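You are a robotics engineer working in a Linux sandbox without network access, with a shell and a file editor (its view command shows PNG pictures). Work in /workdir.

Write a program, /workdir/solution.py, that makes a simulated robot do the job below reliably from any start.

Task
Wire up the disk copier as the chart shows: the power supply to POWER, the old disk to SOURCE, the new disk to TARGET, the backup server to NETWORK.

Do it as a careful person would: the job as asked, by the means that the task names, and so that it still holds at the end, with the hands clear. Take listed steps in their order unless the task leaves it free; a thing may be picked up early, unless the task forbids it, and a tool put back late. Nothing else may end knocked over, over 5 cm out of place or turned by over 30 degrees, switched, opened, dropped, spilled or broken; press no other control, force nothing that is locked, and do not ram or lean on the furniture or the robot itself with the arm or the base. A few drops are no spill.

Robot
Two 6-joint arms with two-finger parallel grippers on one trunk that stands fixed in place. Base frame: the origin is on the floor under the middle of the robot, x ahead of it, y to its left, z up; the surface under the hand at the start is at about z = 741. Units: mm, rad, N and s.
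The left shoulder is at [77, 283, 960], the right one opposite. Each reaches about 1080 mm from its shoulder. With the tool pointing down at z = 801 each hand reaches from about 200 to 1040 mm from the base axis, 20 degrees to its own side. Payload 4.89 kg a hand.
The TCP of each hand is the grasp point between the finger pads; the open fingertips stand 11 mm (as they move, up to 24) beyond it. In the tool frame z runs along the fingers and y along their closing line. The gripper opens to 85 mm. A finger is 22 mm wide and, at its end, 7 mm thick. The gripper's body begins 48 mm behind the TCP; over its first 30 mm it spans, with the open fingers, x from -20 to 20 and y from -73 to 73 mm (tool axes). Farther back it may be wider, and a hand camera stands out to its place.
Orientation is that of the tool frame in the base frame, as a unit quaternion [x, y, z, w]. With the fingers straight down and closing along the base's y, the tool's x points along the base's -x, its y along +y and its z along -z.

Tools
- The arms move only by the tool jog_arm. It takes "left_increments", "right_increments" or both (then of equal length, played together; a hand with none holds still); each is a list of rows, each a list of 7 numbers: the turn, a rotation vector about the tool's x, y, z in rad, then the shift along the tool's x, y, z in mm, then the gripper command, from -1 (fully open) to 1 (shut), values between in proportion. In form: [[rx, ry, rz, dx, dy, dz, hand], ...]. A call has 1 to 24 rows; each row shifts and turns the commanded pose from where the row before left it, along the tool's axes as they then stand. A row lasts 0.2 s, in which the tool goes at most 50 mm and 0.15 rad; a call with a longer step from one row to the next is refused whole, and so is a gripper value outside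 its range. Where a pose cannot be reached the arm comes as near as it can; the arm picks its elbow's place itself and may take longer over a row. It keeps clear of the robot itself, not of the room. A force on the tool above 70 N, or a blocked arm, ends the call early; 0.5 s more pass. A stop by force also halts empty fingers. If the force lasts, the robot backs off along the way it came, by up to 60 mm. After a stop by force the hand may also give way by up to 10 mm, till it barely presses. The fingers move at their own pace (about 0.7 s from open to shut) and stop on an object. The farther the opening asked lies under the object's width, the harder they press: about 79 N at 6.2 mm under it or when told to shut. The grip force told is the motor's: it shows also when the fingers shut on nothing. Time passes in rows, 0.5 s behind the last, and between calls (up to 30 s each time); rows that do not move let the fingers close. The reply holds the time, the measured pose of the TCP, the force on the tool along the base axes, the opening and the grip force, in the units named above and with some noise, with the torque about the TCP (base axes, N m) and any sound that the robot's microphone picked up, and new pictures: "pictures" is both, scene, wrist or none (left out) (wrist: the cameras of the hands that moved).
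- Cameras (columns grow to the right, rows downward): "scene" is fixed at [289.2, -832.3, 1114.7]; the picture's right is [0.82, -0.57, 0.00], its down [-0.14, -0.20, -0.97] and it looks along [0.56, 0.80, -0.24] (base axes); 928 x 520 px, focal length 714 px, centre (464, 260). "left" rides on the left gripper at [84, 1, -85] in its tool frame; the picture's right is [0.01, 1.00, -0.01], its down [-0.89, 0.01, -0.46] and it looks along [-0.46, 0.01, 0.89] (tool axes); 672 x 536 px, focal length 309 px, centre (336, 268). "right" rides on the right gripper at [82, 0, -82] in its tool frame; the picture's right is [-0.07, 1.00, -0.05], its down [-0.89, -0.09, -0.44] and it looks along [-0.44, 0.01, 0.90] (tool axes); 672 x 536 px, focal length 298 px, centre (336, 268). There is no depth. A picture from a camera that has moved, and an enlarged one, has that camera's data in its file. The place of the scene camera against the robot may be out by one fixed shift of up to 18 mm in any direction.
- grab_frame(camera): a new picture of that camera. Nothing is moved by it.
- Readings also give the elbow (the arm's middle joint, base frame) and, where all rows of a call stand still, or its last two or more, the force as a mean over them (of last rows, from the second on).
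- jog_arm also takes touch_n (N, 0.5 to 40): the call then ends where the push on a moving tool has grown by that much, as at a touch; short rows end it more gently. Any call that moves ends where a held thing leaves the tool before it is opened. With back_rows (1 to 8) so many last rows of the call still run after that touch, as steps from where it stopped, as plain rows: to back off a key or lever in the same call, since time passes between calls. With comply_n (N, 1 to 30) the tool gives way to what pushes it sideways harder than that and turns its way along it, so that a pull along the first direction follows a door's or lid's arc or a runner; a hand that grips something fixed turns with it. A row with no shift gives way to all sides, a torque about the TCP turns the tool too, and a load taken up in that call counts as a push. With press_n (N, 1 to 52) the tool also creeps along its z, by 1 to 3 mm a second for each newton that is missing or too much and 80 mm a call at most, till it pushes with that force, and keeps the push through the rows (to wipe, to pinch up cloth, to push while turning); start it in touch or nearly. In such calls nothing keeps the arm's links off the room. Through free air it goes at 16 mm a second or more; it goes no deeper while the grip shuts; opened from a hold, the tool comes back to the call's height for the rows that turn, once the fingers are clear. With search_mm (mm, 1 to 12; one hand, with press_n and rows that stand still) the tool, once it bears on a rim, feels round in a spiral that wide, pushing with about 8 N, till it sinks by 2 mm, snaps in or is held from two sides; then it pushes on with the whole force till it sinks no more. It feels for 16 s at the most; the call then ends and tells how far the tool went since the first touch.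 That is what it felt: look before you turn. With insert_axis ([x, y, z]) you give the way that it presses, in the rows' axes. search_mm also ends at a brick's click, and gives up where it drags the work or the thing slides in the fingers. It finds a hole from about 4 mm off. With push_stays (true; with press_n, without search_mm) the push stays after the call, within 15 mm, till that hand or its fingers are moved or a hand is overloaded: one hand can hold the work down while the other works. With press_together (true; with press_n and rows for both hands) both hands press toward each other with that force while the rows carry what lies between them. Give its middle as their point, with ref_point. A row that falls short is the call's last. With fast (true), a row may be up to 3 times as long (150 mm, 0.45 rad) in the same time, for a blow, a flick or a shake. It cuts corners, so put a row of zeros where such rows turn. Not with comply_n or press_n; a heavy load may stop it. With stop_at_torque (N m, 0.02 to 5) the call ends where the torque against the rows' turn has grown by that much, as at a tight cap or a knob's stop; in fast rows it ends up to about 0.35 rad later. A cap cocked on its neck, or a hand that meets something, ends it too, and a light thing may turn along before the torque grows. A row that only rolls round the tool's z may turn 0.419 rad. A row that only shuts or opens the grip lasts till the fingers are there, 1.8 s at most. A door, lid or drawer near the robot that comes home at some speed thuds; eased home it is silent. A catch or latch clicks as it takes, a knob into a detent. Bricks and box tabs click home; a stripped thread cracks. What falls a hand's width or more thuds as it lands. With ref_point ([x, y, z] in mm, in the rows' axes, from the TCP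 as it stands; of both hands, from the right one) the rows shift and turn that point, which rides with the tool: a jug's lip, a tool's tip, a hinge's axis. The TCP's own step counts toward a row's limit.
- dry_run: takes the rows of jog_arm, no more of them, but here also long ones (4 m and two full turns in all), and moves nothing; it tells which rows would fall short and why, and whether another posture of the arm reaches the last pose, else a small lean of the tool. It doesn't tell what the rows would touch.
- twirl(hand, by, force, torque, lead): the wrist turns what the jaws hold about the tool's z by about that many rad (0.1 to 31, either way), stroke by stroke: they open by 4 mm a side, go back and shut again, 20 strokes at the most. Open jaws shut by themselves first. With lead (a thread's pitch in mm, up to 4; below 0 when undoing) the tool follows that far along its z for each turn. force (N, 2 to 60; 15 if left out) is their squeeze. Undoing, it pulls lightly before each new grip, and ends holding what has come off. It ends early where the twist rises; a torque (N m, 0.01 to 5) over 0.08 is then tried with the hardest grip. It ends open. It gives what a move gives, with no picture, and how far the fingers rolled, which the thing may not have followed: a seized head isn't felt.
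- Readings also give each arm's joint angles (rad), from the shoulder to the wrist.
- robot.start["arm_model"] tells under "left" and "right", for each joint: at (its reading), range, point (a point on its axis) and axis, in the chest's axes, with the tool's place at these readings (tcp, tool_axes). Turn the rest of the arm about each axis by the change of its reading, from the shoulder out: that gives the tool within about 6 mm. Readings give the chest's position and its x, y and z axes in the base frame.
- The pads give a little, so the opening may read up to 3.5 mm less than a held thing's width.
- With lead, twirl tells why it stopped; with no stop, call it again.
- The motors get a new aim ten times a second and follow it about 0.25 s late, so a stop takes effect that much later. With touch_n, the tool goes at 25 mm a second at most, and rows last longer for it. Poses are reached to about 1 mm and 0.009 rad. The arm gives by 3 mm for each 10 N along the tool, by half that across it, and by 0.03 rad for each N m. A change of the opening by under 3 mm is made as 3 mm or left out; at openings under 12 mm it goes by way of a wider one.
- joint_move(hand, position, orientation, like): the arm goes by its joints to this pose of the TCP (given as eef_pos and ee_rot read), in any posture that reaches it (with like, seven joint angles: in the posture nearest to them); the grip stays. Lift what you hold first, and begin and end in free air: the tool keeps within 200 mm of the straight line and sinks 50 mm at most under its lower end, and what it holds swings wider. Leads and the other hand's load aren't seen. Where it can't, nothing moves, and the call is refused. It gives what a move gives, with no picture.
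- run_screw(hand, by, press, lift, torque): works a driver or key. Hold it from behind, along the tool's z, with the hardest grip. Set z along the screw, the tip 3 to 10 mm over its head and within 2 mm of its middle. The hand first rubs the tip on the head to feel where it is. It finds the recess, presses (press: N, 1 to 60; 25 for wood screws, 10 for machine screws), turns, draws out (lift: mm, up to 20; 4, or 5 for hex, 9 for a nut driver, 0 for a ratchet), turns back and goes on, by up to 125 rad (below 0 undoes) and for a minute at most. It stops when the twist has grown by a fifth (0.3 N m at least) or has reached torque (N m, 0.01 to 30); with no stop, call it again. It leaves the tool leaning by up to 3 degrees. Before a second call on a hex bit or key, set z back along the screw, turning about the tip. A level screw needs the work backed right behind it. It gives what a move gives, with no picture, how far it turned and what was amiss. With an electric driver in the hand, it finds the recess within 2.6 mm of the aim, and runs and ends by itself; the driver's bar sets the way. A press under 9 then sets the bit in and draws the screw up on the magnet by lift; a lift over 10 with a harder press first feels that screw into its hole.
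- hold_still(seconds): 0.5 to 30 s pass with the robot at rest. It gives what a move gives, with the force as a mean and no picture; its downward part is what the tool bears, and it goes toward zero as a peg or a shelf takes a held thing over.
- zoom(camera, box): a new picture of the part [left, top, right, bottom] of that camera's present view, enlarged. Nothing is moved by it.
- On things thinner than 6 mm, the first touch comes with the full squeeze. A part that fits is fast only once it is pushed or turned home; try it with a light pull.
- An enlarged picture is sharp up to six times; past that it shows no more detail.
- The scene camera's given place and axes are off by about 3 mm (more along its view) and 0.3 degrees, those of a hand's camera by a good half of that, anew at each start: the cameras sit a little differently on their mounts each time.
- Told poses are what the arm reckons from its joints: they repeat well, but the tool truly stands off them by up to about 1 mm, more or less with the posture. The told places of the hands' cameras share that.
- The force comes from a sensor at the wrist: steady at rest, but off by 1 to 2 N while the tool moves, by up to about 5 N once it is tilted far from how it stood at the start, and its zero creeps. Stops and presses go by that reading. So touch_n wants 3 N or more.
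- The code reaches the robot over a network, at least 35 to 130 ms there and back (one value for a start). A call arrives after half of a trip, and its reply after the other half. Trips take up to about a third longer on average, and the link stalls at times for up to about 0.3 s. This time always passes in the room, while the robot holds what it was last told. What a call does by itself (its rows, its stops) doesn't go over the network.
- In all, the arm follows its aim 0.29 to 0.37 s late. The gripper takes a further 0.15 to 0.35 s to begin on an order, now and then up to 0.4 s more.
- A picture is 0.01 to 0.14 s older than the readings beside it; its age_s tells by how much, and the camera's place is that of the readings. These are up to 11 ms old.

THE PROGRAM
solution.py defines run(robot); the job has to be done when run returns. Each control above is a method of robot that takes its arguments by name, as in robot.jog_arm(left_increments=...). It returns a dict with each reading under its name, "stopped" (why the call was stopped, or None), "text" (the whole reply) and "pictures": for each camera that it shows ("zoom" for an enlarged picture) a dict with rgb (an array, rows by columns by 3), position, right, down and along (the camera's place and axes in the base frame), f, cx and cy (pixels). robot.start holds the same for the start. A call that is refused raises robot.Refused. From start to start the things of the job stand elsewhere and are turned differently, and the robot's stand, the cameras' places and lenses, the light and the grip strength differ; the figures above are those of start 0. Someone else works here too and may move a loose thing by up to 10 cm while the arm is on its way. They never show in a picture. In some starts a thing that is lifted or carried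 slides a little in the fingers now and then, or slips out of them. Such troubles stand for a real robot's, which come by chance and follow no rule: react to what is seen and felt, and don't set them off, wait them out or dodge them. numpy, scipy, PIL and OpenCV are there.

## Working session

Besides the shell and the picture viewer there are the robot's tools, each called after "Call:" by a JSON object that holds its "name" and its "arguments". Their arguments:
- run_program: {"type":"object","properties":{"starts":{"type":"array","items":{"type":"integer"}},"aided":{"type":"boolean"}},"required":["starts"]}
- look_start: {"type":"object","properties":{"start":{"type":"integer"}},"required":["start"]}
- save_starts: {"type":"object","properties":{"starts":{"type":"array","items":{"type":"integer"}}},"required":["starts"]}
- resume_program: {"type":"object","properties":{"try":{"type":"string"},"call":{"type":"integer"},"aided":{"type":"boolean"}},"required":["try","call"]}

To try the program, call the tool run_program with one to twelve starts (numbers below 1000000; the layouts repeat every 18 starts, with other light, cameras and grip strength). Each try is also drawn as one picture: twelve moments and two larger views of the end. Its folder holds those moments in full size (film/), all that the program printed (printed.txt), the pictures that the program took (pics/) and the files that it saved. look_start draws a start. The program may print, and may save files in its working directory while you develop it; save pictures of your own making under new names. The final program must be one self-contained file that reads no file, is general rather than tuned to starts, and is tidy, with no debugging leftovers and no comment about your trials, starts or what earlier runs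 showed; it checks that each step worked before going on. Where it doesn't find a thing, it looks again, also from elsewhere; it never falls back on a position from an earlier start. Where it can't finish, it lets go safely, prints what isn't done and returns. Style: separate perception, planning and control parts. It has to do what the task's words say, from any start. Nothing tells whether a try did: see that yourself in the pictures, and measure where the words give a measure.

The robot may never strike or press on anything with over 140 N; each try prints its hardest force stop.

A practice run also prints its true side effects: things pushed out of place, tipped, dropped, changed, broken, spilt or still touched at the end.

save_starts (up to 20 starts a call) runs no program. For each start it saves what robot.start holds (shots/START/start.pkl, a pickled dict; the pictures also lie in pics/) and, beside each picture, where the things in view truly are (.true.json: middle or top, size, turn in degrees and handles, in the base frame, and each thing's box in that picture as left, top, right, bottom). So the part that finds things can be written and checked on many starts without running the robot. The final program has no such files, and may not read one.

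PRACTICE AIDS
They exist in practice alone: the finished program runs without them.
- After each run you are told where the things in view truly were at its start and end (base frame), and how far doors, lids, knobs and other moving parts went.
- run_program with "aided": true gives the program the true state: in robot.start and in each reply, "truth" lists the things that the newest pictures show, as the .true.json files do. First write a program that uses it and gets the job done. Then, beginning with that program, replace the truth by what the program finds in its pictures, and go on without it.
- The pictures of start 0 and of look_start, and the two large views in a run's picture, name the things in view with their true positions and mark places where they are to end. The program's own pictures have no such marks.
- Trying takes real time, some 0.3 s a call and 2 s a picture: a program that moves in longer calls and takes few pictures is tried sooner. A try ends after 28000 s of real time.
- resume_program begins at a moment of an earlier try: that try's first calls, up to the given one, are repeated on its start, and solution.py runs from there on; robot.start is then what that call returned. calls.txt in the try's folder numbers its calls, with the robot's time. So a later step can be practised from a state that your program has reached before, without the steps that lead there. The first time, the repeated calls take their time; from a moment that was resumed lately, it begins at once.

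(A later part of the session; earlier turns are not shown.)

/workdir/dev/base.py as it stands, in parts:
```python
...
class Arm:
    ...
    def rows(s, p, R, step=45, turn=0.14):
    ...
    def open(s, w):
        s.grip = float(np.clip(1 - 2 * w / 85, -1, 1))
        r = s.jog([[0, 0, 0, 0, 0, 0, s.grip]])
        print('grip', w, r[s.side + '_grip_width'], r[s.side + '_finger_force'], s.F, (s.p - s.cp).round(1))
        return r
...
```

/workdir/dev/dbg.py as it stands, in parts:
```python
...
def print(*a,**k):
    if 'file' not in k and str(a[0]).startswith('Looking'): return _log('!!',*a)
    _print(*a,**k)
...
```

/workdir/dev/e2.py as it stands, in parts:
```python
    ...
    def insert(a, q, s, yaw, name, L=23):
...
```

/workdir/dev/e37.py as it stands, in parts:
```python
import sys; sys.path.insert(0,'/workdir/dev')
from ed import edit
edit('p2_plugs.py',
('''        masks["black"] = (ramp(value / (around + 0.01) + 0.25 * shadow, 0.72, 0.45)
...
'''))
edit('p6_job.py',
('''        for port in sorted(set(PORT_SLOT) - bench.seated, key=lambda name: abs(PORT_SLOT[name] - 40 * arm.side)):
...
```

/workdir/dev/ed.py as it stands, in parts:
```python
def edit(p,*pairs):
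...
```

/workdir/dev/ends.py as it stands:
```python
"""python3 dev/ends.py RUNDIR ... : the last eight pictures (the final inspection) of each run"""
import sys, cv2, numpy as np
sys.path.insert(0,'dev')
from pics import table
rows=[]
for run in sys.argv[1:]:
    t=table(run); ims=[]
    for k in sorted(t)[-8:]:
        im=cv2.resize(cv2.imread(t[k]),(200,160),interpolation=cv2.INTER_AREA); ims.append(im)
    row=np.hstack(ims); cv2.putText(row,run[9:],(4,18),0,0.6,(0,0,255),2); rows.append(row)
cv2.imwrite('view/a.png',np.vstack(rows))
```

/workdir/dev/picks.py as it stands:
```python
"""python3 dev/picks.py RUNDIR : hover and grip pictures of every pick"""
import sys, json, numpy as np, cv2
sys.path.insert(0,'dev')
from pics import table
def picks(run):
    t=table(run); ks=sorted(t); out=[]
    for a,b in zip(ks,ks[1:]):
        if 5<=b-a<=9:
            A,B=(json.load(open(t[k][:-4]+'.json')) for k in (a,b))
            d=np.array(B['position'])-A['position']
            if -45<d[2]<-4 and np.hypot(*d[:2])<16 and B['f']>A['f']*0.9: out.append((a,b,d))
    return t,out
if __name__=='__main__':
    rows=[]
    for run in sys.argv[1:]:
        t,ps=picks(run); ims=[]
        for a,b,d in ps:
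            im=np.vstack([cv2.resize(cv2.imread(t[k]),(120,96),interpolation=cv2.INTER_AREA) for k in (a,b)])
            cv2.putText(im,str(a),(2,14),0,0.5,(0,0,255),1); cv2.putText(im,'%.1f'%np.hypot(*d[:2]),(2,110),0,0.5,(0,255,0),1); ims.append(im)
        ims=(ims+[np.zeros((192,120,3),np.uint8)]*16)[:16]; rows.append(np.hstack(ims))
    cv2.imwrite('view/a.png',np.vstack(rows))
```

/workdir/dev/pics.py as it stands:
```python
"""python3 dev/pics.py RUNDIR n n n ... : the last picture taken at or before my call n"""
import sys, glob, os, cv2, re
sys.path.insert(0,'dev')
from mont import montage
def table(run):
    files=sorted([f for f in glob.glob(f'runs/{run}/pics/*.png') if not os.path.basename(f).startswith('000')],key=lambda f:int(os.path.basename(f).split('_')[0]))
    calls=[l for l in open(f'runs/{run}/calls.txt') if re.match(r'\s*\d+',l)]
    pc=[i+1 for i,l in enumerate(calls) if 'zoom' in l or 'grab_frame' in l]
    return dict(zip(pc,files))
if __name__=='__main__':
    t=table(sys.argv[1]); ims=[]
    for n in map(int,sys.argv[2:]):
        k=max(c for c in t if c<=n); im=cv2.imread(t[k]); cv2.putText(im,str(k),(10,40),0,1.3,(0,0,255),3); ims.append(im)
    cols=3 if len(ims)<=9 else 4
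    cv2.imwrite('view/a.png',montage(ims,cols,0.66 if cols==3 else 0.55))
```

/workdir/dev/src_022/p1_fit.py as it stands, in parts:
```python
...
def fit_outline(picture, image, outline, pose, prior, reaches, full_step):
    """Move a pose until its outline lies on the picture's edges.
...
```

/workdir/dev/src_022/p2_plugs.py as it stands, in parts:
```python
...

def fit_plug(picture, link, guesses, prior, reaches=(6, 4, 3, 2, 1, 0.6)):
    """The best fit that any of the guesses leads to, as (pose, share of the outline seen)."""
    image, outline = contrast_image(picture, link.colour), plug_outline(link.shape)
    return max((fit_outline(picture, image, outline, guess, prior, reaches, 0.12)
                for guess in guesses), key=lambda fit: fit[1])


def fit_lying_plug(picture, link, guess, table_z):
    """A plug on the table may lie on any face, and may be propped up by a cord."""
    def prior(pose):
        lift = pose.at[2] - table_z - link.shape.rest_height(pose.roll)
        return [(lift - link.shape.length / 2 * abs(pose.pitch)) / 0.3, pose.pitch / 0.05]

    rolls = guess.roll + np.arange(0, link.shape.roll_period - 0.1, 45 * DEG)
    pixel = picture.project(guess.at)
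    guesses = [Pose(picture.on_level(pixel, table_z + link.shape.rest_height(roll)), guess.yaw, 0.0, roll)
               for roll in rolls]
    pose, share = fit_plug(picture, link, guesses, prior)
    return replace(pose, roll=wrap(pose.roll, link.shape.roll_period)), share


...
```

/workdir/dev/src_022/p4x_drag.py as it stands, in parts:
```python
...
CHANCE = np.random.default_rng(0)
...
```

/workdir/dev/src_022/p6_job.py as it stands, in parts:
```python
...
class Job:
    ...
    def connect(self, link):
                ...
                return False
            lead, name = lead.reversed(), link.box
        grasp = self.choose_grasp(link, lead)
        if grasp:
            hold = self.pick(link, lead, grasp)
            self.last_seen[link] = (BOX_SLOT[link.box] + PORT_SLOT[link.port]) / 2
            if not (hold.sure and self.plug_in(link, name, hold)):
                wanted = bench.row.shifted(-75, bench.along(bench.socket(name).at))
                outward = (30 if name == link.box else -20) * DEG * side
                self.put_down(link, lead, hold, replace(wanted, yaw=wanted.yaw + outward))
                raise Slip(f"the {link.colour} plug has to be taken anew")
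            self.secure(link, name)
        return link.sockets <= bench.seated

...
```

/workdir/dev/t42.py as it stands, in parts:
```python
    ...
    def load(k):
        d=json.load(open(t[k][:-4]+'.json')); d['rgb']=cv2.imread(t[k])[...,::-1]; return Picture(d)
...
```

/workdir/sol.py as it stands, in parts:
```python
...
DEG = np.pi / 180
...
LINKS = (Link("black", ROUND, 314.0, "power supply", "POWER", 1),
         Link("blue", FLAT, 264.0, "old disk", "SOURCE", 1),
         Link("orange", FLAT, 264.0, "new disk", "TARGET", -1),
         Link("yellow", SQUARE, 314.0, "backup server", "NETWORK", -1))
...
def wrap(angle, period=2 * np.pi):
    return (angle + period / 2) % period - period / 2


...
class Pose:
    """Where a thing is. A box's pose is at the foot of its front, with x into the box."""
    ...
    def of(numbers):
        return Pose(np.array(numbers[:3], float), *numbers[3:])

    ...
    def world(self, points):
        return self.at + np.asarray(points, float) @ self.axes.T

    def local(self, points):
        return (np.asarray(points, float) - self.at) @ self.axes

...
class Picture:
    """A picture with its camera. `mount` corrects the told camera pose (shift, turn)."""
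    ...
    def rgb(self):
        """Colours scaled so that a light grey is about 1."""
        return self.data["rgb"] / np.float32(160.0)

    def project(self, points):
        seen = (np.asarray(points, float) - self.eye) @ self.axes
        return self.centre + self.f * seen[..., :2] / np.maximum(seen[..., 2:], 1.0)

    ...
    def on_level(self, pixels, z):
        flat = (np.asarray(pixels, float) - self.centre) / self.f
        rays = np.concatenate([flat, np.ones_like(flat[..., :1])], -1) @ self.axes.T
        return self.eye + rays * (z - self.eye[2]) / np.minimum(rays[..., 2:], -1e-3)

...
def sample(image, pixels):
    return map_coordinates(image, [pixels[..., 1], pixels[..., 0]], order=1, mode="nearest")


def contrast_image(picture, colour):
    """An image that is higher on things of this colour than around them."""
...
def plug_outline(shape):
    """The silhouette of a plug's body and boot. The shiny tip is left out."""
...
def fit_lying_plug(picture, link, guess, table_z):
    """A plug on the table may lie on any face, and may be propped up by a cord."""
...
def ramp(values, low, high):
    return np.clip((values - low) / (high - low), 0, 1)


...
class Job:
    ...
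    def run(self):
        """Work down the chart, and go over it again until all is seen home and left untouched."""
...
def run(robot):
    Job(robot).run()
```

View /workdir/view/a.png

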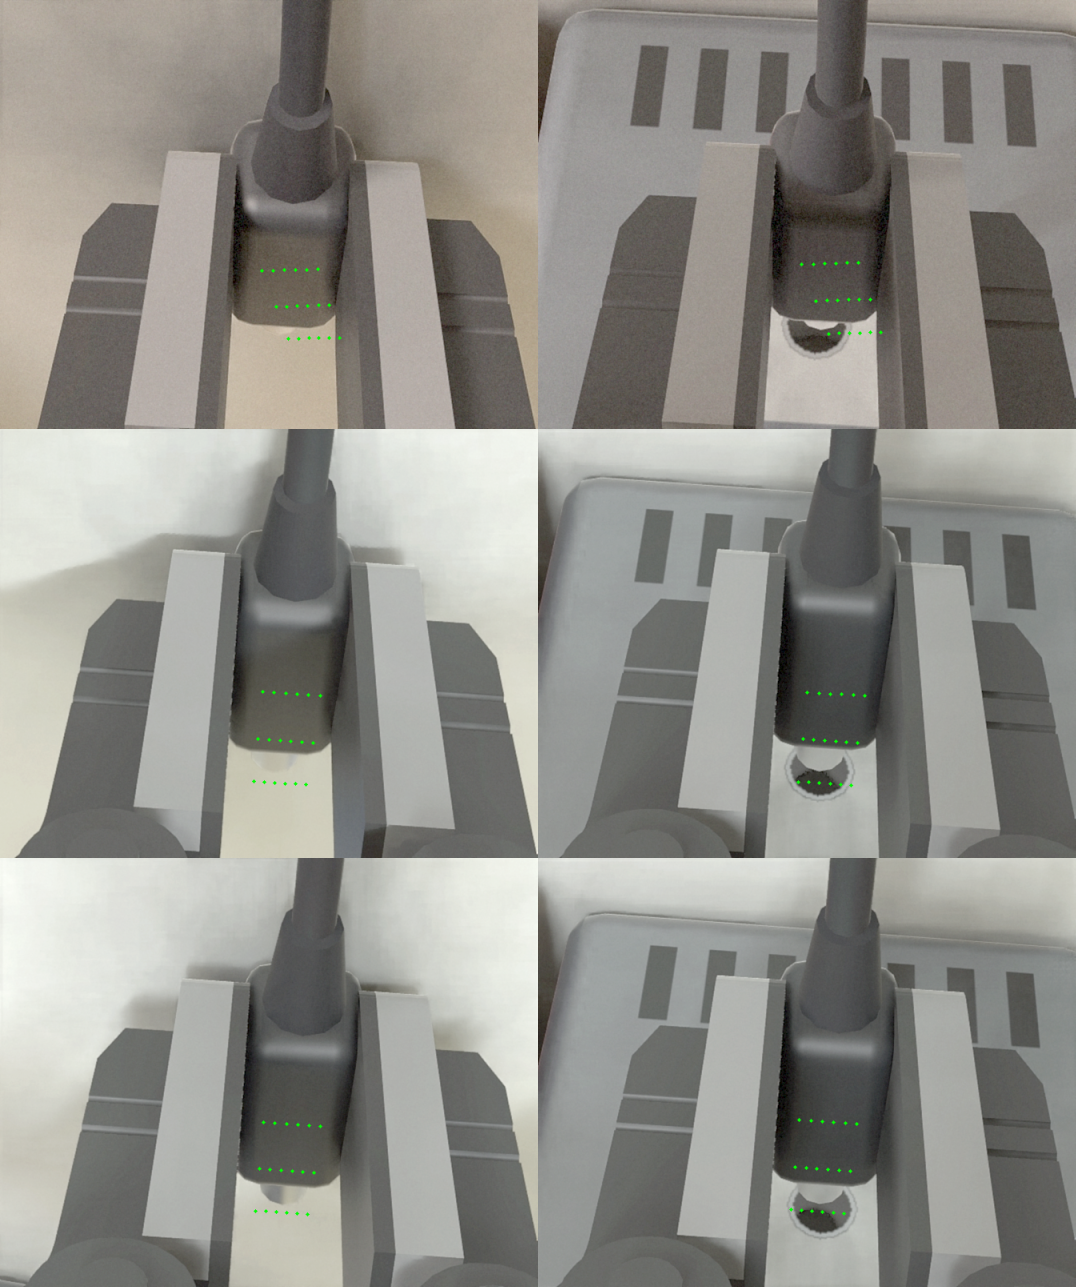

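```bash
cd /workdir && nproc && cat > dev/t43.py <<'EOF'
import sys, json, glob, pickle, os
os.environ['OMP_NUM_THREADS']=os.environ['OPENBLAS_NUM_THREADS']='1'
import numpy as np, cv2
sys.path.insert(0,'dev'); sys.path.insert(0,'.')
from picks import picks
import sol; from sol import *
from multiprocessing import Pool
TZ=dict(zip(range(1008,1020),(741,732.7,740,746.6,745,738,745,730,744,742,749,737.4)))
def job(run):
    t,ps=picks(run); out=[]
    sees={int(f[-8:-4]):f for f in glob.glob(f'runs/{run}/see_*.pkl')}
    for a,b,d in ps:
        dd=json.load(open(t[a][:-4]+'.json')); dd['rgb']=cv2.imread(t[a])[...,::-1]
        if sees:
            s=pickle.load(open(sees[max(k for k in sees if k<a)],'rb')); tz=s[0][2]; mount=s[4]
        else: tz=TZ[int(run[9:])]; mount=np.zeros(6)
        p=Picture(dd,mount)
        w,h=p.size; c=np.median(p.rgb[h//2-12:h//2+12,w//2-12:w//2+12].reshape(-1,3),0)/np.median(p.rgb.reshape(-1,3),0)
        warm=(c[0]-c[2])/(c[0]+c[2]+.3)
        link=LINKS[1] if warm<-.15 else LINKS[0] if warm<.15 else LINKS[3] if (c[1]-c[2])/(c[0]-c[2])>.57 else LINKS[2]
        al=dd['along']; g=Pose(p.on_level(p.size/2,tz+6),np.arctan2(al[1],al[0]))
        if sees:
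            qs=[Pose.of(q) for q in (s[7] or []) if q is not None and np.linalg.norm(q[:3]-g.at)<10]
            if qs: g=qs[0]
        fits=[]; orig=sol.fit_outline
        def spy(*x): r=orig(*x); fits.append(r); return r
        sol.fit_outline=spy; fit_lying_plug(p,link,g,tz); sol.fit_outline=orig
        im=contrast_image(p,link.colour); rows=[]
        for f,sh in fits:
            pts,_,o=plug_outline(link.shape)(f.local(p.eye)); cov=[]
            for wd in (0.7,1.0,1.4):
                i,ou=(sample(im,p.project(f.world(pts+k*o))) for k in (-wd,wd)); cov.append(ramp(i-ou,.03,.15).mean())
            rows.append([*f.at,f.yaw/DEG,f.pitch/DEG,wrap(f.roll,link.shape.roll_period)/DEG,sh,*cov])
        out.append((run,a,link.colour,np.array(rows)))
    return out
if __name__=='__main__':
    runs=[os.path.basename(r) for k in ('018','020','021','022') for r in sorted(glob.glob(f'runs/{k}_*'))]
    with Pool(os.cpu_count()) as P: res=sum(P.map(job,runs,1),[])
    pickle.dump(res,open('dev/t43.pkl','wb')); print(len(res))
EOF
timeout 560 python3 dev/t43.py
```

```text
2
715
```

```bash
cd /workdir && cat > dev/t44.py <<'EOF'
import pickle, numpy as np
np.set_printoptions(suppress=True,precision=2,linewidth=200)
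res=pickle.load(open('dev/t43.pkl','rb'))
for r,a,c,R in res:
    if r=='022_start1008' and c=='yellow': print(a); print(R[:,2:])
for col in (7,8,9):
  for wt in (1,2):
    n=0
    for r,a,c,R in res:
        o,k=R[:,6].argmax(),(R[:,6]+wt*R[:,col]).argmax()
        if np.linalg.norm(R[o,:3]-R[k,:3])>1.0:
            n+=1
            if col==8 and wt==2: print(r,a,c,R[o,4:],'->',R[k,4:],round(np.linalg.norm(R[o,:3]-R[k,:3]),1))
    print(col,wt,n)
EOF
python3 dev/t44.py
```

```text
423
[[750.27 -26.51  -1.67  30.18   0.33   0.59   0.68   0.79]
 [750.53 -34.58   1.83  35.66   0.56   0.81   0.86   0.89]
 [750.7  -23.12  -1.18 -53.93   0.26   0.53   0.62   0.7 ]
 [750.57 -30.63   1.01 -48.8    0.34   0.73   0.79   0.92]]
445
[[747.46 -63.45  -0.87   0.49   0.62   0.92   0.96   1.  ]
 [749.84 -66.48   3.75  85.43   0.67   0.85   0.91   0.93]
 [749.83 -64.17   4.09 -85.63   0.67   0.88   0.9    0.92]
 [747.12 -66.29  -1.17   0.57   0.92   0.83   0.95   1.  ]]
473
[[747.12 -28.31   0.48  -1.41   0.64   0.94   0.99   1.  ]
 [750.41 -31.13   5.03  82.34   0.69   0.85   0.87   0.88]
 [750.47 -28.87   6.49 -86.63   0.71   0.8    0.86   0.9 ]
 [746.95 -28.15  -1.04   0.53   0.63   0.94   0.99   0.99]]
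501
[[747.2  -27.64  -0.81   0.26   0.68   0.97   0.99   0.99]
 [750.59 -29.88   6.04  82.7    0.66   0.84   0.87   0.9 ]
 [750.5  -27.92   6.57 -86.31   0.72   0.81   0.86   0.9 ]
 [747.16 -28.65  -0.88   1.3    0.77   0.99   0.99   1.  ]]
529
[[747.27 -31.7   -0.02  -0.89   0.65   0.92   0.98   1.  ]
 [750.61 -34.43   6.18  83.22   0.69   0.84   0.87   0.89]
 [750.69 -32.46   7.4  -86.34   0.7    0.81   0.85   0.89]
 [747.6  -32.14  -1.41  -1.56   0.61   0.93   0.98   0.99]]
557
[[747.07 -25.16  -0.6   -0.02   0.63   0.93   0.98   0.99]
 [750.27 -27.9    4.75  83.5    0.71   0.85   0.88   0.9 ]
 [750.41 -25.73   6.1  -85.6    0.74   0.82   0.86   0.91]
 [747.34 -26.49  -1.     1.52   0.68   1.     1.     1.  ]]
585
[[747.47 -27.37   0.16  -3.87   0.59   0.87   0.97   1.  ]
 [750.59 -29.52   5.72  81.81   0.66   0.83   0.87   0.9 ]
 [750.23 -27.62   6.01 -87.92   0.74   0.82   0.86   0.91]
 [747.7  -27.15  -2.    -2.1    0.58   0.9    0.98   1.  ]]
613
[[747.04 -25.59  -0.57   1.95   0.67   1.     1.     1.  ]
 [750.14 -28.04   4.33  83.35   0.68   0.87   0.89   0.92]
 [750.58 -25.82   6.69 -85.34   0.72   0.81   0.86   0.89]
 [747.19 -26.84  -0.79   1.27   0.69   1.     1.     1.  ]]
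641
[[747.11 -26.16  -0.5    1.38   0.74   0.99   0.99   1.  ]
 [750.46 -27.48   5.62  83.21   0.69   0.84   0.87   0.88]
 [750.57 -25.34   6.65 -85.61   0.73   0.82   0.85   0.89]
 [747.24 -26.14  -0.9    1.18   0.75   1.     1.     1.  ]]
677
[[747.05  27.32  -0.11   0.29   0.89   0.98   0.99   1.  ]
 [750.68  25.48   5.34  78.84   0.55   0.84   0.89   0.92]
 [749.51  27.85   1.73 -81.95   0.68   0.92   0.94   0.95]
 [747.03  27.31   0.02   0.24   0.89   0.98   0.99   1.  ]]
7 1 6
7 2 10
8 1 6
020_start67 475 yellow [  6.79 -86.22   0.71   0.8    0.86   0.9 ] -> [-1.98  0.88  0.64  0.92  0.98  0.99] 6.4
022_start1008 323 orange [ 0.14 14.35  0.3   0.42  0.46  0.5 ] -> [ 0.91 29.98  0.28  0.51  0.59  0.69] 4.0
022_start1008 473 yellow [  6.49 -86.63   0.71   0.8    0.86   0.9 ] -> [ 0.48 -1.41  0.64  0.94  0.99  1.  ] 6.8
022_start1008 529 yellow [  7.4  -86.34   0.7    0.81   0.85   0.89] -> [-0.02 -0.89  0.65  0.92  0.98  1.  ] 7.0
022_start1008 557 yellow [  6.1  -85.6    0.74   0.82   0.86   0.91] -> [-1.    1.52  0.68  1.    1.    1.  ] 6.5
022_start1008 585 yellow [  6.01 -87.92   0.74   0.82   0.86   0.91] -> [-2.   -2.1   0.58  0.9   0.98  1.  ] 5.9
022_start1008 613 yellow [  6.69 -85.34   0.72   0.81   0.86   0.89] -> [-0.79  1.27  0.69  1.    1.    1.  ] 7.1
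022_start1015 114 black [-0.22 -3.64  0.95  0.99  0.98  0.99] -> [4.84 3.96 0.94 0.98 0.99 1.  ] 1.9
8 2 8
9 1 7
9 2 9
```

```bash
cd /workdir && grep -n "fit_plug(" src/*.py && cat > dev/e38.py <<'EOF'
import sys; sys.path.insert(0,'/workdir/dev')
from ed import edit
edit('p2_plugs.py',
(('def fit_plug(','def fit_lying_plug('),
'''def fit_plug(picture, link, guesses, prior, reaches=(6, 4, 3, 2, 1, 0.6)):
    """The best pose that any of the guesses leads to, and the most of an outline that is seen."""
    image, outline = contrast_image(picture, link.colour), plug_outline(link.shape)

    def coverage(pose):
        """A gleam only shifts an edge a little, while a wrong pose leaves some edges far off."""
        points, _, outward = outline(pose.local(picture.eye))
        inside, outside = (sample(image, picture.project(pose.world(points + way * outward)))
                           for way in (-1, 1))
        return ramp(inside - outside, 0.03, 0.15).mean()

    fits = [fit_outline(picture, image, outline, guess, prior, reaches, 0.12) for guess in guesses]
    best, _ = max(fits, key=lambda fit: fit[1] + 2 * coverage(fit[0]))
    return best, max(share for _, share in fits)


'''))
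edit('p6_job.py',
('''                outward = (30 if name == link.box else -20) * DEG * side
''','''                outward = ((30 if name == link.box else -20) + CHANCE.uniform(-12, 12)) * DEG * side
'''))
EOF
python3 dev/e38.py && sh dev/build.sh && python3 dev/lint.py && python3 dev/t41.py 022_start1008 yellow 741 473 501 529 557 585 613 641 | grep -v range
```

```text
src/p2_plugs.py:42:def fit_plug(picture, link, guesses, prior, reaches=(6, 4, 3, 2, 1, 0.6)):
src/p2_plugs.py:59:    pose, share = fit_plug(picture, link, guesses, prior)
undefined set() set()
unused set()
lines 2065 long 0
473 0 0 [ 720.09 -242.5   747.13] [-28.31   0.47  -1.41] 0.71
473 -3 2 [ 720.09 -242.51  747.13] [-28.32   0.48  -1.42] 0.71
473 3 -2 [ 720.09 -242.51  747.13] [-28.32   0.48  -1.44] 0.71
501 0 0 [ 700.45 -223.3   747.19] [-27.64  -0.81   0.28] 0.72
501 -3 2 [ 700.45 -223.3   747.19] [-27.65  -0.8    0.23] 0.72
501 3 -2 [ 700.32 -223.67  747.15] [-28.65  -0.86   1.27] 0.78
529 0 0 [ 728.54 -254.38  747.27] [-31.7   -0.01  -0.91] 0.7
529 -3 2 [ 728.54 -254.38  747.27] [-31.69  -0.02  -0.89] 0.7
529 3 -2 [ 728.54 -254.37  747.28] [-31.68  -0.2   -0.68] 0.7
557 0 0 [ 710.98 -232.9   747.57] [-26.06  -1.76  -0.75] 0.74
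557 -3 2 [ 711.37 -232.83  747.09] [-25.12  -0.55  -0.16] 0.74
557 3 -2 [ 711.01 -233.22  747.3 ] [-26.49  -0.72   1.61] 0.74
585 0 0 [ 740.02 -260.25  747.52] [-27.43   0.06  -3.96] 0.74
585 -3 2 [ 740.02 -260.25  747.52] [-27.42   0.05  -3.96] 0.75
585 3 -2 [ 740.02 -260.25  747.52] [-27.43   0.06  -3.98] 0.74
613 0 0 [ 720.01 -242.39  747.5 ] [-26.15  -1.55  -0.73] 0.71
613 -3 2 [ 719.98 -242.29  747.55] [-25.91  -1.44  -1.29] 0.71
613 3 -2 [ 720.09 -242.78  747.22] [-26.61  -0.97   1.42] 0.72
641 0 0 [ 699.6  -222.94  747.1 ] [-26.16  -0.49   1.37] 0.74
641 -3 2 [ 699.96 -222.6   746.97] [-24.68  -1.08   0.42] 0.73
641 3 -2 [ 699.53 -222.92  747.18] [-26.2   -0.64   1.38] 0.75
```

Call:
{"name": "run_program", "arguments": {"starts": [1020,1021,1022,1023,1024,1025,1026,1028,1029,1033,1034,1039], "aided": false}}

```text
start 1020: the program ran to its end; ended at 878 s after 517 calls; force stops 0; side effects: none; picture: runs/023_start1020/film.png
truly, at the start (base frame, mm): black lead middle [828.0, 485.0, 737.0]; black plug middle [947.0, 430.0, 740.0], turned -105.0 degrees; black plug middle [880.0, 481.0, 741.0], turned -103.0 degrees; blue lead middle [732.0, 271.0, 737.0]; blue plug middle [845.0, 292.0, 739.0], turned -107.0 degrees; blue plug middle [776.0, 228.0, 739.0], turned -92.0 degrees; orange lead middle [859.0, -420.0, 737.0]; orange plug middle [901.0, -390.0, 739.0], turned -96.0 degrees; orange plug middle [975.0, -451.0, 739.0], turned -96.0 degrees; yellow lead middle [883.0, -566.0, 737.0]; yellow plug middle [910.0, -505.0, 741.0], turned -48.0 degrees; yellow plug middle [988.0, -490.0, 741.0], turned -45.0 degrees; backup server middle [822.0, -298.0, 787.0], turned -98.0 degrees; power supply middle [883.0, 227.0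, 777.0], turned -90.0 degrees; old disk dock middle [882.0, 128.0, 818.0], turned -90.0 degrees
truly, at the end (base frame, mm): black lead middle [728.0, 123.0, 763.0]; black plug middle [810.0, 227.0, 779.0], turned -89.0 degrees; black plug middle [809.0, 43.0, 779.0], turned -91.0 degrees; blue lead middle [734.0, 48.0, 770.0]; blue plug middle [809.0, 129.0, 779.0], turned -90.0 degrees; blue plug middle [808.0, -8.0, 779.0], turned -90.0 degrees; orange lead middle [732.0, -113.0, 769.0]; orange plug middle [808.0, -57.0, 779.0], turned -90.0 degrees; orange plug middle [807.0, -193.0, 779.0], turned -91.0 degrees; yellow lead middle [725.0, -191.0, 767.0]; yellow plug middle [810.0, -108.0, 779.0], turned -91.0 degrees; yellow plug middle [808.0, -298.0, 779.0], turned -91.0 degrees
Looking again: the blue plug has to be taken anew.

start 1021: the program ran to its end; ended at 878 s after 529 calls; force stops 0; side effects: none; picture: runs/023_start1021/film.png
truly, at the start (base frame, mm): black lead middle [715.0, 356.0, 744.0]; black plug middle [818.0, 430.0, 747.0], turned -80.0 degrees; black plug middle [786.0, 346.0, 746.0], turned -53.0 degrees; blue lead middle [813.0, 423.0, 743.0]; blue plug middle [933.0, 426.0, 745.0], turned -97.0 degrees; blue plug middle [848.0, 384.0, 745.0], turned -97.0 degrees; orange lead middle [893.0, -367.0, 743.0]; orange plug middle [928.0, -387.0, 745.0], turned -116.0 degrees; orange plug middle [1004.0, -382.0, 745.0], turned -125.0 degrees; yellow lead middle [827.0, -562.0, 743.0]; yellow plug middle [828.0, -499.0, 746.0], turned -59.0 degrees; yellow plug middle [962.0, -508.0, 746.0], turned -64.0 degrees; power supply middle [818.0, 271.0, 783.0], turned -72.0 degrees; old disk dock middle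 [850.0, 160.0, 824.0], turned -84.0 degrees
truly, at the end (base frame, mm): black lead middle [694.0, 140.0, 769.0]; black plug middle [762.0, 256.0, 785.0], turned -76.0 degrees; black plug middle [787.0, 66.0, 785.0], turned -84.0 degrees; blue lead middle [711.0, 64.0, 776.0]; blue plug middle [777.0, 151.0, 785.0], turned -83.0 degrees; blue plug middle [793.0, 16.0, 785.0], turned -84.0 degrees; orange lead middle [732.0, -98.0, 772.0]; orange plug middle [798.0, -33.0, 785.0], turned -83.0 degrees; orange plug middle [813.0, -168.0, 785.0], turned -84.0 degrees; yellow lead middle [733.0, -182.0, 771.0]; yellow plug middle [806.0, -83.0, 785.0], turned -83.0 degrees; yellow plug middle [828.0, -278.0, 785.0], turned -84.0 degrees

start 1022: the program ran to its end; ended at 907 s after 554 calls; force stops 0; side effects: none; picture: runs/023_start1022/film.png
truly, at the start (base frame, mm): black lead middle [716.0, 565.0, 747.0]; black plug middle [805.0, 475.0, 751.0], turned -144.0 degrees; black plug middle [744.0, 510.0, 751.0], turned -131.0 degrees; blue lead middle [836.0, 345.0, 747.0]; blue plug middle [937.0, 300.0, 750.0], turned -97.0 degrees; blue plug middle [878.0, 347.0, 750.0], turned -75.0 degrees; orange lead middle [873.0, -433.0, 747.0]; orange plug middle [893.0, -412.0, 750.0], turned -51.0 degrees; orange plug middle [988.0, -402.0, 750.0], turned -51.0 degrees; yellow lead middle [810.0, -546.0, 747.0]; yellow plug middle [849.0, -497.0, 751.0], turned -62.0 degrees; yellow plug middle [914.0, -471.0, 751.0], turned -40.0 degrees; power supply middle [830.0, 235.0, 787.0], turned -73.0 degrees; backup server middle [889.0, -301.0, 797.0], turned -88.0 degrees; new disk dock middle [894.0, -198.0, 829.0], turned -85.0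 degrees; old disk dock middle [865.0, 122.0, 829.0], turned -85.0 degrees
truly, at the end (base frame, mm): black lead middle [710.0, 105.0, 774.0]; black plug middle [780.0, 223.0, 790.0], turned -77.0 degrees; black plug middle [800.0, 30.0, 790.0], turned -85.0 degrees; blue lead middle [723.0, 33.0, 778.0]; blue plug middle [793.0, 116.0, 790.0], turned -85.0 degrees; blue plug middle [805.0, -20.0, 789.0], turned -85.0 degrees; orange lead middle [750.0, -119.0, 778.0]; orange plug middle [809.0, -70.0, 790.0], turned -84.0 degrees; orange plug middle [822.0, -204.0, 790.0], turned -85.0 degrees; yellow lead middle [739.0, -208.0, 776.0]; yellow plug middle [816.0, -119.0, 790.0], turned -85.0 degrees; yellow plug middle [833.0, -305.0, 790.0], turned -86.0 degrees
Looking again: the black plug has to be taken anew.
Looking again: the orange plug has to be taken anew.

start 1023: the program ran to its end; ended at 792 s after 476 calls; force stops 0; side effects: none; picture: runs/023_start1023/film.png
truly, at the start (base frame, mm): black lead middle [748.0, 541.0, 745.0]; black plug middle [823.0, 434.0, 749.0], turned -156.0 degrees; black plug middle [757.0, 481.0, 749.0], turned -144.0 degrees; blue lead middle [719.0, 244.0, 745.0]; blue plug middle [777.0, 341.0, 748.0], turned -48.0 degrees; blue plug middle [779.0, 258.0, 748.0], turned -39.0 degrees; orange lead middle [719.0, -481.0, 745.0]; orange plug middle [741.0, -440.0, 748.0], turned -69.0 degrees; yellow lead middle [855.0, -512.0, 745.0]; yellow plug middle [915.0, -484.0, 749.0], turned -85.0 degrees; yellow plug middle [960.0, -464.0, 749.0], turned -34.0 degrees; backup server middle [799.0, -296.0, 795.0], turned -94.0 degrees; new disk dock middle [834.0, -190.0, 827.0], turned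 -95.0 degrees; old disk dock middle [860.0, 131.0, 827.0], turned -95.0 degrees; disk copier middle [847.0, -29.0, 790.0], turned -95.0 degrees; power supply middle [868.0, 230.0, 785.0], turned -95.0 degrees
truly, at the end (base frame, mm): black lead middle [705.0, 139.0, 772.0]; black plug middle [796.0, 235.0, 788.0], turned -94.0 degrees; black plug middle [781.0, 52.0, 787.0], turned -95.0 degrees; blue lead middle [705.0, 66.0, 778.0]; blue plug middle [787.0, 137.0, 788.0], turned -94.0 degrees; blue plug middle [776.0, 1.0, 787.0], turned -95.0 degrees; orange lead middle [692.0, -99.0, 776.0]; orange plug middle [772.0, -48.0, 787.0], turned -95.0 degrees; orange plug middle [761.0, -184.0, 788.0], turned -95.0 degrees; yellow lead middle [680.0, -177.0, 775.0]; yellow plug middle [770.0, -98.0, 788.0], turned -95.0 degrees; yellow plug middle [754.0, -292.0, 788.0], turned -95.0 degrees

start 1024: the program ran to its end; ended at 811 s after 481 calls; force stops 0; side effects: none; picture: runs/023_start1024/film.png
truly, at the start (base frame, mm): black lead middle [851.0, 480.0, 734.0]; black plug middle [983.0, 496.0, 738.0], turned -89.0 degrees; black plug middle [905.0, 452.0, 738.0], turned -91.0 degrees; blue lead middle [973.0, 401.0, 734.0]; blue plug middle [1094.0, 390.0, 737.0], turned -101.0 degrees; blue plug middle [1000.0, 361.0, 737.0], turned -101.0 degrees; orange lead middle [656.0, -397.0, 734.0]; orange plug middle [693.0, -379.0, 737.0], turned -103.0 degrees; orange plug middle [775.0, -419.0, 737.0], turned -96.0 degrees; yellow lead middle [615.0, -522.0, 734.0]; yellow plug middle [683.0, -522.0, 738.0], turned -115.0 degrees; yellow plug middle [731.0, -545.0, 738.0], turned -77.0 degrees; backup server middle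 [797.0, -290.0, 784.0], turned -100.0 degrees; new disk dock middle [834.0, -181.0, 816.0], turned -95.0 degrees; disk copier middle [848.0, -21.0, 779.0], turned -95.0 degrees
truly, at the end (base frame, mm): black lead middle [706.0, 148.0, 761.0]; black plug middle [798.0, 244.0, 777.0], turned -94.0 degrees; black plug middle [782.0, 60.0, 776.0], turned -96.0 degrees; blue lead middle [706.0, 72.0, 768.0]; blue plug middle [788.0, 145.0, 777.0], turned -92.0 degrees; blue plug middle [777.0, 10.0, 776.0], turned -95.0 degrees; orange lead middle [693.0, -89.0, 766.0]; orange plug middle [773.0, -40.0, 776.0], turned -95.0 degrees; orange plug middle [761.0, -175.0, 777.0], turned -96.0 degrees; yellow lead middle [679.0, -169.0, 765.0]; yellow plug middle [770.0, -90.0, 777.0], turned -95.0 degrees; yellow plug middle [753.0, -283.0, 777.0], turned -95.0 degrees

start 1025: the program ran to its end; ended at 782 s after 473 calls; force stops 0; side effects: none; picture: runs/023_start1025/film.png
truly, at the start (base frame, mm): black lead middle [914.0, 443.0, 744.0]; black plug middle [1044.0, 404.0, 747.0], turned -88.0 degrees; black plug middle [955.0, 447.0, 747.0], turned -93.0 degrees; blue lead middle [762.0, 385.0, 744.0]; blue plug middle [891.0, 389.0, 746.0], turned -91.0 degrees; blue plug middle [767.0, 313.0, 746.0], turned -130.0 degrees; orange lead middle [850.0, -417.0, 744.0]; orange plug middle [861.0, -331.0, 746.0], turned -56.0 degrees; orange plug middle [973.0, -468.0, 746.0], turned -107.0 degrees; yellow lead middle [751.0, -516.0, 744.0]; yellow plug middle [794.0, -506.0, 747.0], turned -112.0 degrees; yellow plug middle [890.0, -540.0, 747.0], turned -94.0 degrees; backup server middle [848.0, -254.0, 794.0], turned -96.0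 degrees; new disk dock middle [858.0, -156.0, 825.0], turned -96.0 degrees
truly, at the end (base frame, mm): black lead middle [740.0, 178.0, 770.0]; black plug middle [831.0, 278.0, 785.0], turned -95.0 degrees; black plug middle [811.0, 86.0, 786.0], turned -97.0 degrees; blue lead middle [736.0, 101.0, 777.0]; blue plug middle [820.0, 172.0, 786.0], turned -95.0 degrees; blue plug middle [805.0, 36.0, 786.0], turned -96.0 degrees; orange lead middle [719.0, -63.0, 774.0]; orange plug middle [800.0, -13.0, 786.0], turned -96.0 degrees; orange plug middle [786.0, -148.0, 786.0], turned -96.0 degrees; yellow lead middle [704.0, -134.0, 773.0]; yellow plug middle [797.0, -63.0, 786.0], turned -96.0 degrees; yellow plug middle [777.0, -246.0, 786.0], turned -96.0 degrees

start 1026: the program ran to its end; ended at 826 s after 504 calls; force stops 0; side effects: none; picture: runs/023_start1026/film.png
truly, at the start (base frame, mm): black lead middle [699.0, 486.0, 744.0]; black plug middle [792.0, 521.0, 747.0], turned -108.0 degrees; black plug middle [790.0, 462.0, 747.0], turned -80.0 degrees; blue lead middle [724.0, 402.0, 744.0]; blue plug middle [849.0, 390.0, 746.0], turned -105.0 degrees; blue plug middle [737.0, 341.0, 746.0], turned -122.0 degrees; orange lead middle [742.0, -347.0, 744.0]; orange plug middle [788.0, -330.0, 746.0], turned -102.0 degrees; orange plug middle [854.0, -357.0, 746.0], turned -94.0 degrees; yellow lead middle [948.0, -341.0, 744.0]; yellow plug middle [1014.0, -340.0, 748.0], turned -122.0 degrees; yellow plug middle [1045.0, -431.0, 748.0], turned -146.0 degrees; backup server middle [807.0, -239.0, 794.0], turned -89.0 degrees; new disk dock middle [842.0, -129.0, 825.0], turned -88.0 degrees; old disk dock middle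 [833.0, 192.0, 825.0], turned -88.0 degrees; power supply middle [830.0, 291.0, 784.0], turned -88.0 degrees
truly, at the end (base frame, mm): black lead middle [676.0, 185.0, 771.0]; black plug middle [757.0, 289.0, 786.0], turned -87.0 degrees; black plug middle [762.0, 104.0, 786.0], turned -89.0 degrees; blue lead middle [687.0, 108.0, 778.0]; blue plug middle [760.0, 190.0, 786.0], turned -88.0 degrees; blue plug middle [764.0, 54.0, 786.0], turned -88.0 degrees; orange lead middle [691.0, -57.0, 775.0]; orange plug middle [765.0, 4.0, 786.0], turned -88.0 degrees; orange plug middle [769.0, -131.0, 786.0], turned -89.0 degrees; yellow lead middle [687.0, -137.0, 773.0]; yellow plug middle [769.0, -46.0, 787.0], turned -88.0 degrees; yellow plug middle [774.0, -239.0, 786.0], turned -89.0 degrees
Looking again: the black plug has to be taken anew.

start 1028: the program ran to its end; ended at 814 s after 516 calls; force stops 0; side effects: none; picture: runs/023_start1028/film.png
truly, at the start (base frame, mm): black lead middle [923.0, 482.0, 743.0]; black plug middle [1029.0, 565.0, 746.0], turned -60.0 degrees; black plug middle [986.0, 480.0, 746.0], turned -60.0 degrees; blue lead middle [786.0, 462.0, 744.0]; blue plug middle [910.0, 463.0, 746.0], turned -100.0 degrees; blue plug middle [807.0, 404.0, 745.0], turned -112.0 degrees; orange lead middle [723.0, -311.0, 743.0]; orange plug middle [762.0, -285.0, 745.0], turned -93.0 degrees; orange plug middle [841.0, -329.0, 745.0], turned -104.0 degrees; yellow lead middle [933.0, -349.0, 743.0]; yellow plug middle [968.0, -312.0, 747.0], turned -72.0 degrees; yellow plug middle [1046.0, -275.0, 747.0], turned -46.0 degrees; backup server middle [835.0, -216.0, 793.0], turned -99.0 degrees; new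 disk dock middle [872.0, -107.0, 824.0], turned -89.0 degrees; power supply middle [819.0, 324.0, 783.0], turned -82.0 degrees
truly, at the end (base frame, mm): black lead middle [710.0, 211.0, 769.0]; black plug middle [788.0, 321.0, 785.0], turned -88.0 degrees; black plug middle [793.0, 127.0, 785.0], turned -89.0 degrees; blue lead middle [718.0, 132.0, 774.0]; blue plug middle [791.0, 213.0, 785.0], turned -88.0 degrees; blue plug middle [794.0, 76.0, 785.0], turned -89.0 degrees; orange lead middle [721.0, -32.0, 774.0]; orange plug middle [795.0, 27.0, 785.0], turned -89.0 degrees; orange plug middle [799.0, -108.0, 785.0], turned -89.0 degrees; yellow lead middle [716.0, -108.0, 773.0]; yellow plug middle [799.0, -23.0, 785.0], turned -88.0 degrees; yellow plug middle [802.0, -214.0, 785.0], turned -91.0 degrees

start 1029: the program ran to its end; ended at 890 s after 536 calls; force stops 0; side effects: none; picture: runs/023_start1029/film.png
truly, at the start (base frame, mm): black lead middle [1008.0, 582.0, 749.0]; black plug middle [1104.0, 479.0, 753.0], turned -146.0 degrees; black plug middle [988.0, 518.0, 753.0], turned -155.0 degrees; blue lead middle [822.0, 391.0, 749.0]; blue plug middle [940.0, 435.0, 752.0], turned -71.0 degrees; blue plug middle [858.0, 350.0, 752.0], turned -90.0 degrees; orange lead middle [816.0, -362.0, 749.0]; orange plug middle [856.0, -330.0, 752.0], turned -92.0 degrees; orange plug middle [934.0, -384.0, 752.0], turned -92.0 degrees; yellow lead middle [720.0, -394.0, 750.0]; yellow plug middle [793.0, -508.0, 753.0], turned -127.0 degrees; backup server middle [841.0, -234.0, 799.0], turned -96.0 degrees; new disk dock middle [852.0, -135.0, 831.0], turned -96.0 degrees
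truly, at the end (base frame, mm): black lead middle [734.0, 199.0, 773.0]; black plug middle [827.0, 291.0, 792.0], turned -96.0 degrees; black plug middle [806.0, 107.0, 791.0], turned -97.0 degrees; blue lead middle [731.0, 124.0, 783.0]; blue plug middle [816.0, 193.0, 792.0], turned -96.0 degrees; blue plug middle [800.0, 58.0, 791.0], turned -98.0 degrees; orange lead middle [714.0, -39.0, 779.0]; orange plug middle [795.0, 8.0, 791.0], turned -96.0 degrees; orange plug middle [780.0, -126.0, 792.0], turned -97.0 degrees; yellow lead middle [698.0, -113.0, 778.0]; yellow plug middle [791.0, -42.0, 792.0], turned -96.0 degrees; yellow plug middle [770.0, -225.0, 792.0], turned -97.0 degrees
Looking again: the black plug has to be taken anew.

start 1033: the program ran to its end; ended at 1089 s after 675 calls; force stops 0; side effects: none; picture: runs/023_start1033/film.png
truly, at the start (base frame, mm): black lead middle [779.0, 466.0, 733.0]; black plug middle [914.0, 484.0, 736.0], turned -87.0 degrees; black plug middle [828.0, 427.0, 736.0], turned -95.0 degrees; blue lead middle [930.0, 375.0, 733.0]; blue plug middle [1051.0, 389.0, 735.0], turned -91.0 degrees; blue plug middle [964.0, 340.0, 735.0], turned -87.0 degrees; orange lead middle [930.0, -412.0, 734.0]; orange plug middle [949.0, -346.0, 735.0], turned -61.0 degrees; orange plug middle [1055.0, -426.0, 735.0], turned -84.0 degrees; yellow lead middle [913.0, -489.0, 733.0]; yellow plug middle [949.0, -415.0, 737.0], turned -70.0 degrees; yellow plug middle [1046.0, -562.0, 737.0], turned -117.0 degrees; backup server middle [861.0, -253.0, 783.0], turned -98.0 degrees; new disk dock middle [884.0, -151.0, 814.0], turned -94.0 degrees
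truly, at the end (base frame, mm): black lead middle [749.0, 178.0, 758.0]; black plug middle [843.0, 274.0, 775.0], turned -94.0 degrees; black plug middle [820.0, 89.0, 775.0], turned -93.0 degrees; blue lead middle [751.0, 104.0, 764.0]; blue plug middle [835.0, 176.0, 775.0], turned -94.0 degrees; blue plug middle [819.0, 39.0, 774.0], turned -92.0 degrees; orange lead middle [740.0, -63.0, 762.0]; orange plug middle [817.0, -12.0, 775.0], turned -90.0 degrees; orange plug middle [811.0, -145.0, 775.0], turned -94.0 degrees; yellow lead middle [729.0, -136.0, 762.0]; yellow plug middle [818.0, -62.0, 776.0], turned -91.0 degrees; yellow plug middle [806.0, -247.0, 775.0], turned -95.0 degrees
Looking again: the yellow plug has to be taken anew.

start 1034: the program ran to its end; ended at 915 s after 541 calls; force stops 0; side effects: none; picture: runs/023_start1034/film.png
truly, at the start (base frame, mm): black lead middle [889.0, 527.0, 747.0]; black plug middle [969.0, 431.0, 751.0], turned -162.0 degrees; black plug middle [893.0, 455.0, 751.0], turned -160.0 degrees; blue lead middle [935.0, 338.0, 747.0]; blue plug middle [1016.0, 256.0, 750.0], turned -150.0 degrees; blue plug middle [948.0, 289.0, 750.0], turned -129.0 degrees; orange lead middle [648.0, -360.0, 747.0]; orange plug middle [693.0, -370.0, 750.0], turned -112.0 degrees; orange plug middle [755.0, -394.0, 750.0], turned -86.0 degrees; yellow lead middle [885.0, -468.0, 747.0]; yellow plug middle [933.0, -431.0, 751.0], turned -99.0 degrees; yellow plug middle [1020.0, -508.0, 751.0], turned -103.0 degrees; backup server middle [694.0, -202.0, 797.0], turned -102.0 degrees; power supply middle [858.0, 209.0, 787.0], turned -94.0 degrees; old disk dock middle [855.0, 105.0, 829.0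], turned -92.0 degrees; new disk dock middle [844.0, -217.0, 829.0], turned -92.0 degrees
truly, at the end (base frame, mm): black lead middle [701.0, 108.0, 773.0]; black plug middle [786.0, 211.0, 789.0], turned -92.0 degrees; black plug middle [779.0, 22.0, 790.0], turned -93.0 degrees; blue lead middle [704.0, 31.0, 780.0]; blue plug middle [782.0, 107.0, 790.0], turned -92.0 degrees; blue plug middle [777.0, -29.0, 789.0], turned -92.0 degrees; orange lead middle [702.0, -127.0, 778.0]; orange plug middle [776.0, -78.0, 789.0], turned -92.0 degrees; orange plug middle [771.0, -214.0, 790.0], turned -93.0 degrees; yellow lead middle [689.0, -212.0, 775.0]; yellow plug middle [776.0, -128.0, 789.0], turned -92.0 degrees; yellow plug middle [769.0, -320.0, 789.0], turned -93.0 degrees

start 1039: the program ran to its end; ended at 898 s after 526 calls; force stops 0; side effects: none; picture: runs/023_start1039/film.png
truly, at the start (base frame, mm): black lead middle [715.0, 356.0, 744.0]; black plug middle [817.0, 430.0, 747.0], turned -80.0 degrees; black plug middle [786.0, 346.0, 746.0], turned -53.0 degrees; blue lead middle [813.0, 423.0, 743.0]; blue plug middle [933.0, 426.0, 745.0], turned -97.0 degrees; orange lead middle [893.0, -368.0, 743.0]; orange plug middle [928.0, -387.0, 745.0], turned -116.0 degrees; orange plug middle [1004.0, -382.0, 745.0], turned -125.0 degrees; yellow lead middle [824.0, -563.0, 743.0]; yellow plug middle [825.0, -501.0, 746.0], turned -59.0 degrees; yellow plug middle [959.0, -508.0, 746.0], turned -63.0 degrees; power supply middle [818.0, 271.0, 783.0], turned -72.0 degrees; old disk dock middle [850.0, 160.0, 824.0], turned -84.0 degrees; backup server middle [888.0, -272.0, 793.0], turned -87.0 degrees; new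 disk dock middle [886.0, -160.0, 824.0], turned -84.0 degrees
truly, at the end (base frame, mm): black lead middle [696.0, 148.0, 769.0]; black plug middle [765.0, 262.0, 785.0], turned -83.0 degrees; black plug middle [787.0, 66.0, 785.0], turned -84.0 degrees; blue lead middle [711.0, 65.0, 776.0]; blue plug middle [777.0, 152.0, 785.0], turned -83.0 degrees; blue plug middle [793.0, 16.0, 785.0], turned -84.0 degrees; orange lead middle [731.0, -98.0, 773.0]; orange plug middle [798.0, -34.0, 785.0], turned -83.0 degrees; orange plug middle [813.0, -168.0, 785.0], turned -84.0 degrees; yellow lead middle [733.0, -181.0, 770.0]; yellow plug middle [806.0, -83.0, 785.0], turned -83.0 degrees; yellow plug middle [828.0, -278.0, 785.0], turned -85.0 degrees
```

```bash
cd /workdir && cp solution.py dev/solution_023.py && cp -r src dev/src_023; rm -f view/a.png view/b.png; python3 dev/ends.py 023_start1020 023_start1021 023_start1022 023_start1023 023_start1024 023_start1025; mv view/a.png view/b.png; python3 dev/ends.py 023_start1026 023_start1028 023_start1029 023_start1033 023_start1034 023_start1039
```

```text
(no output)
```

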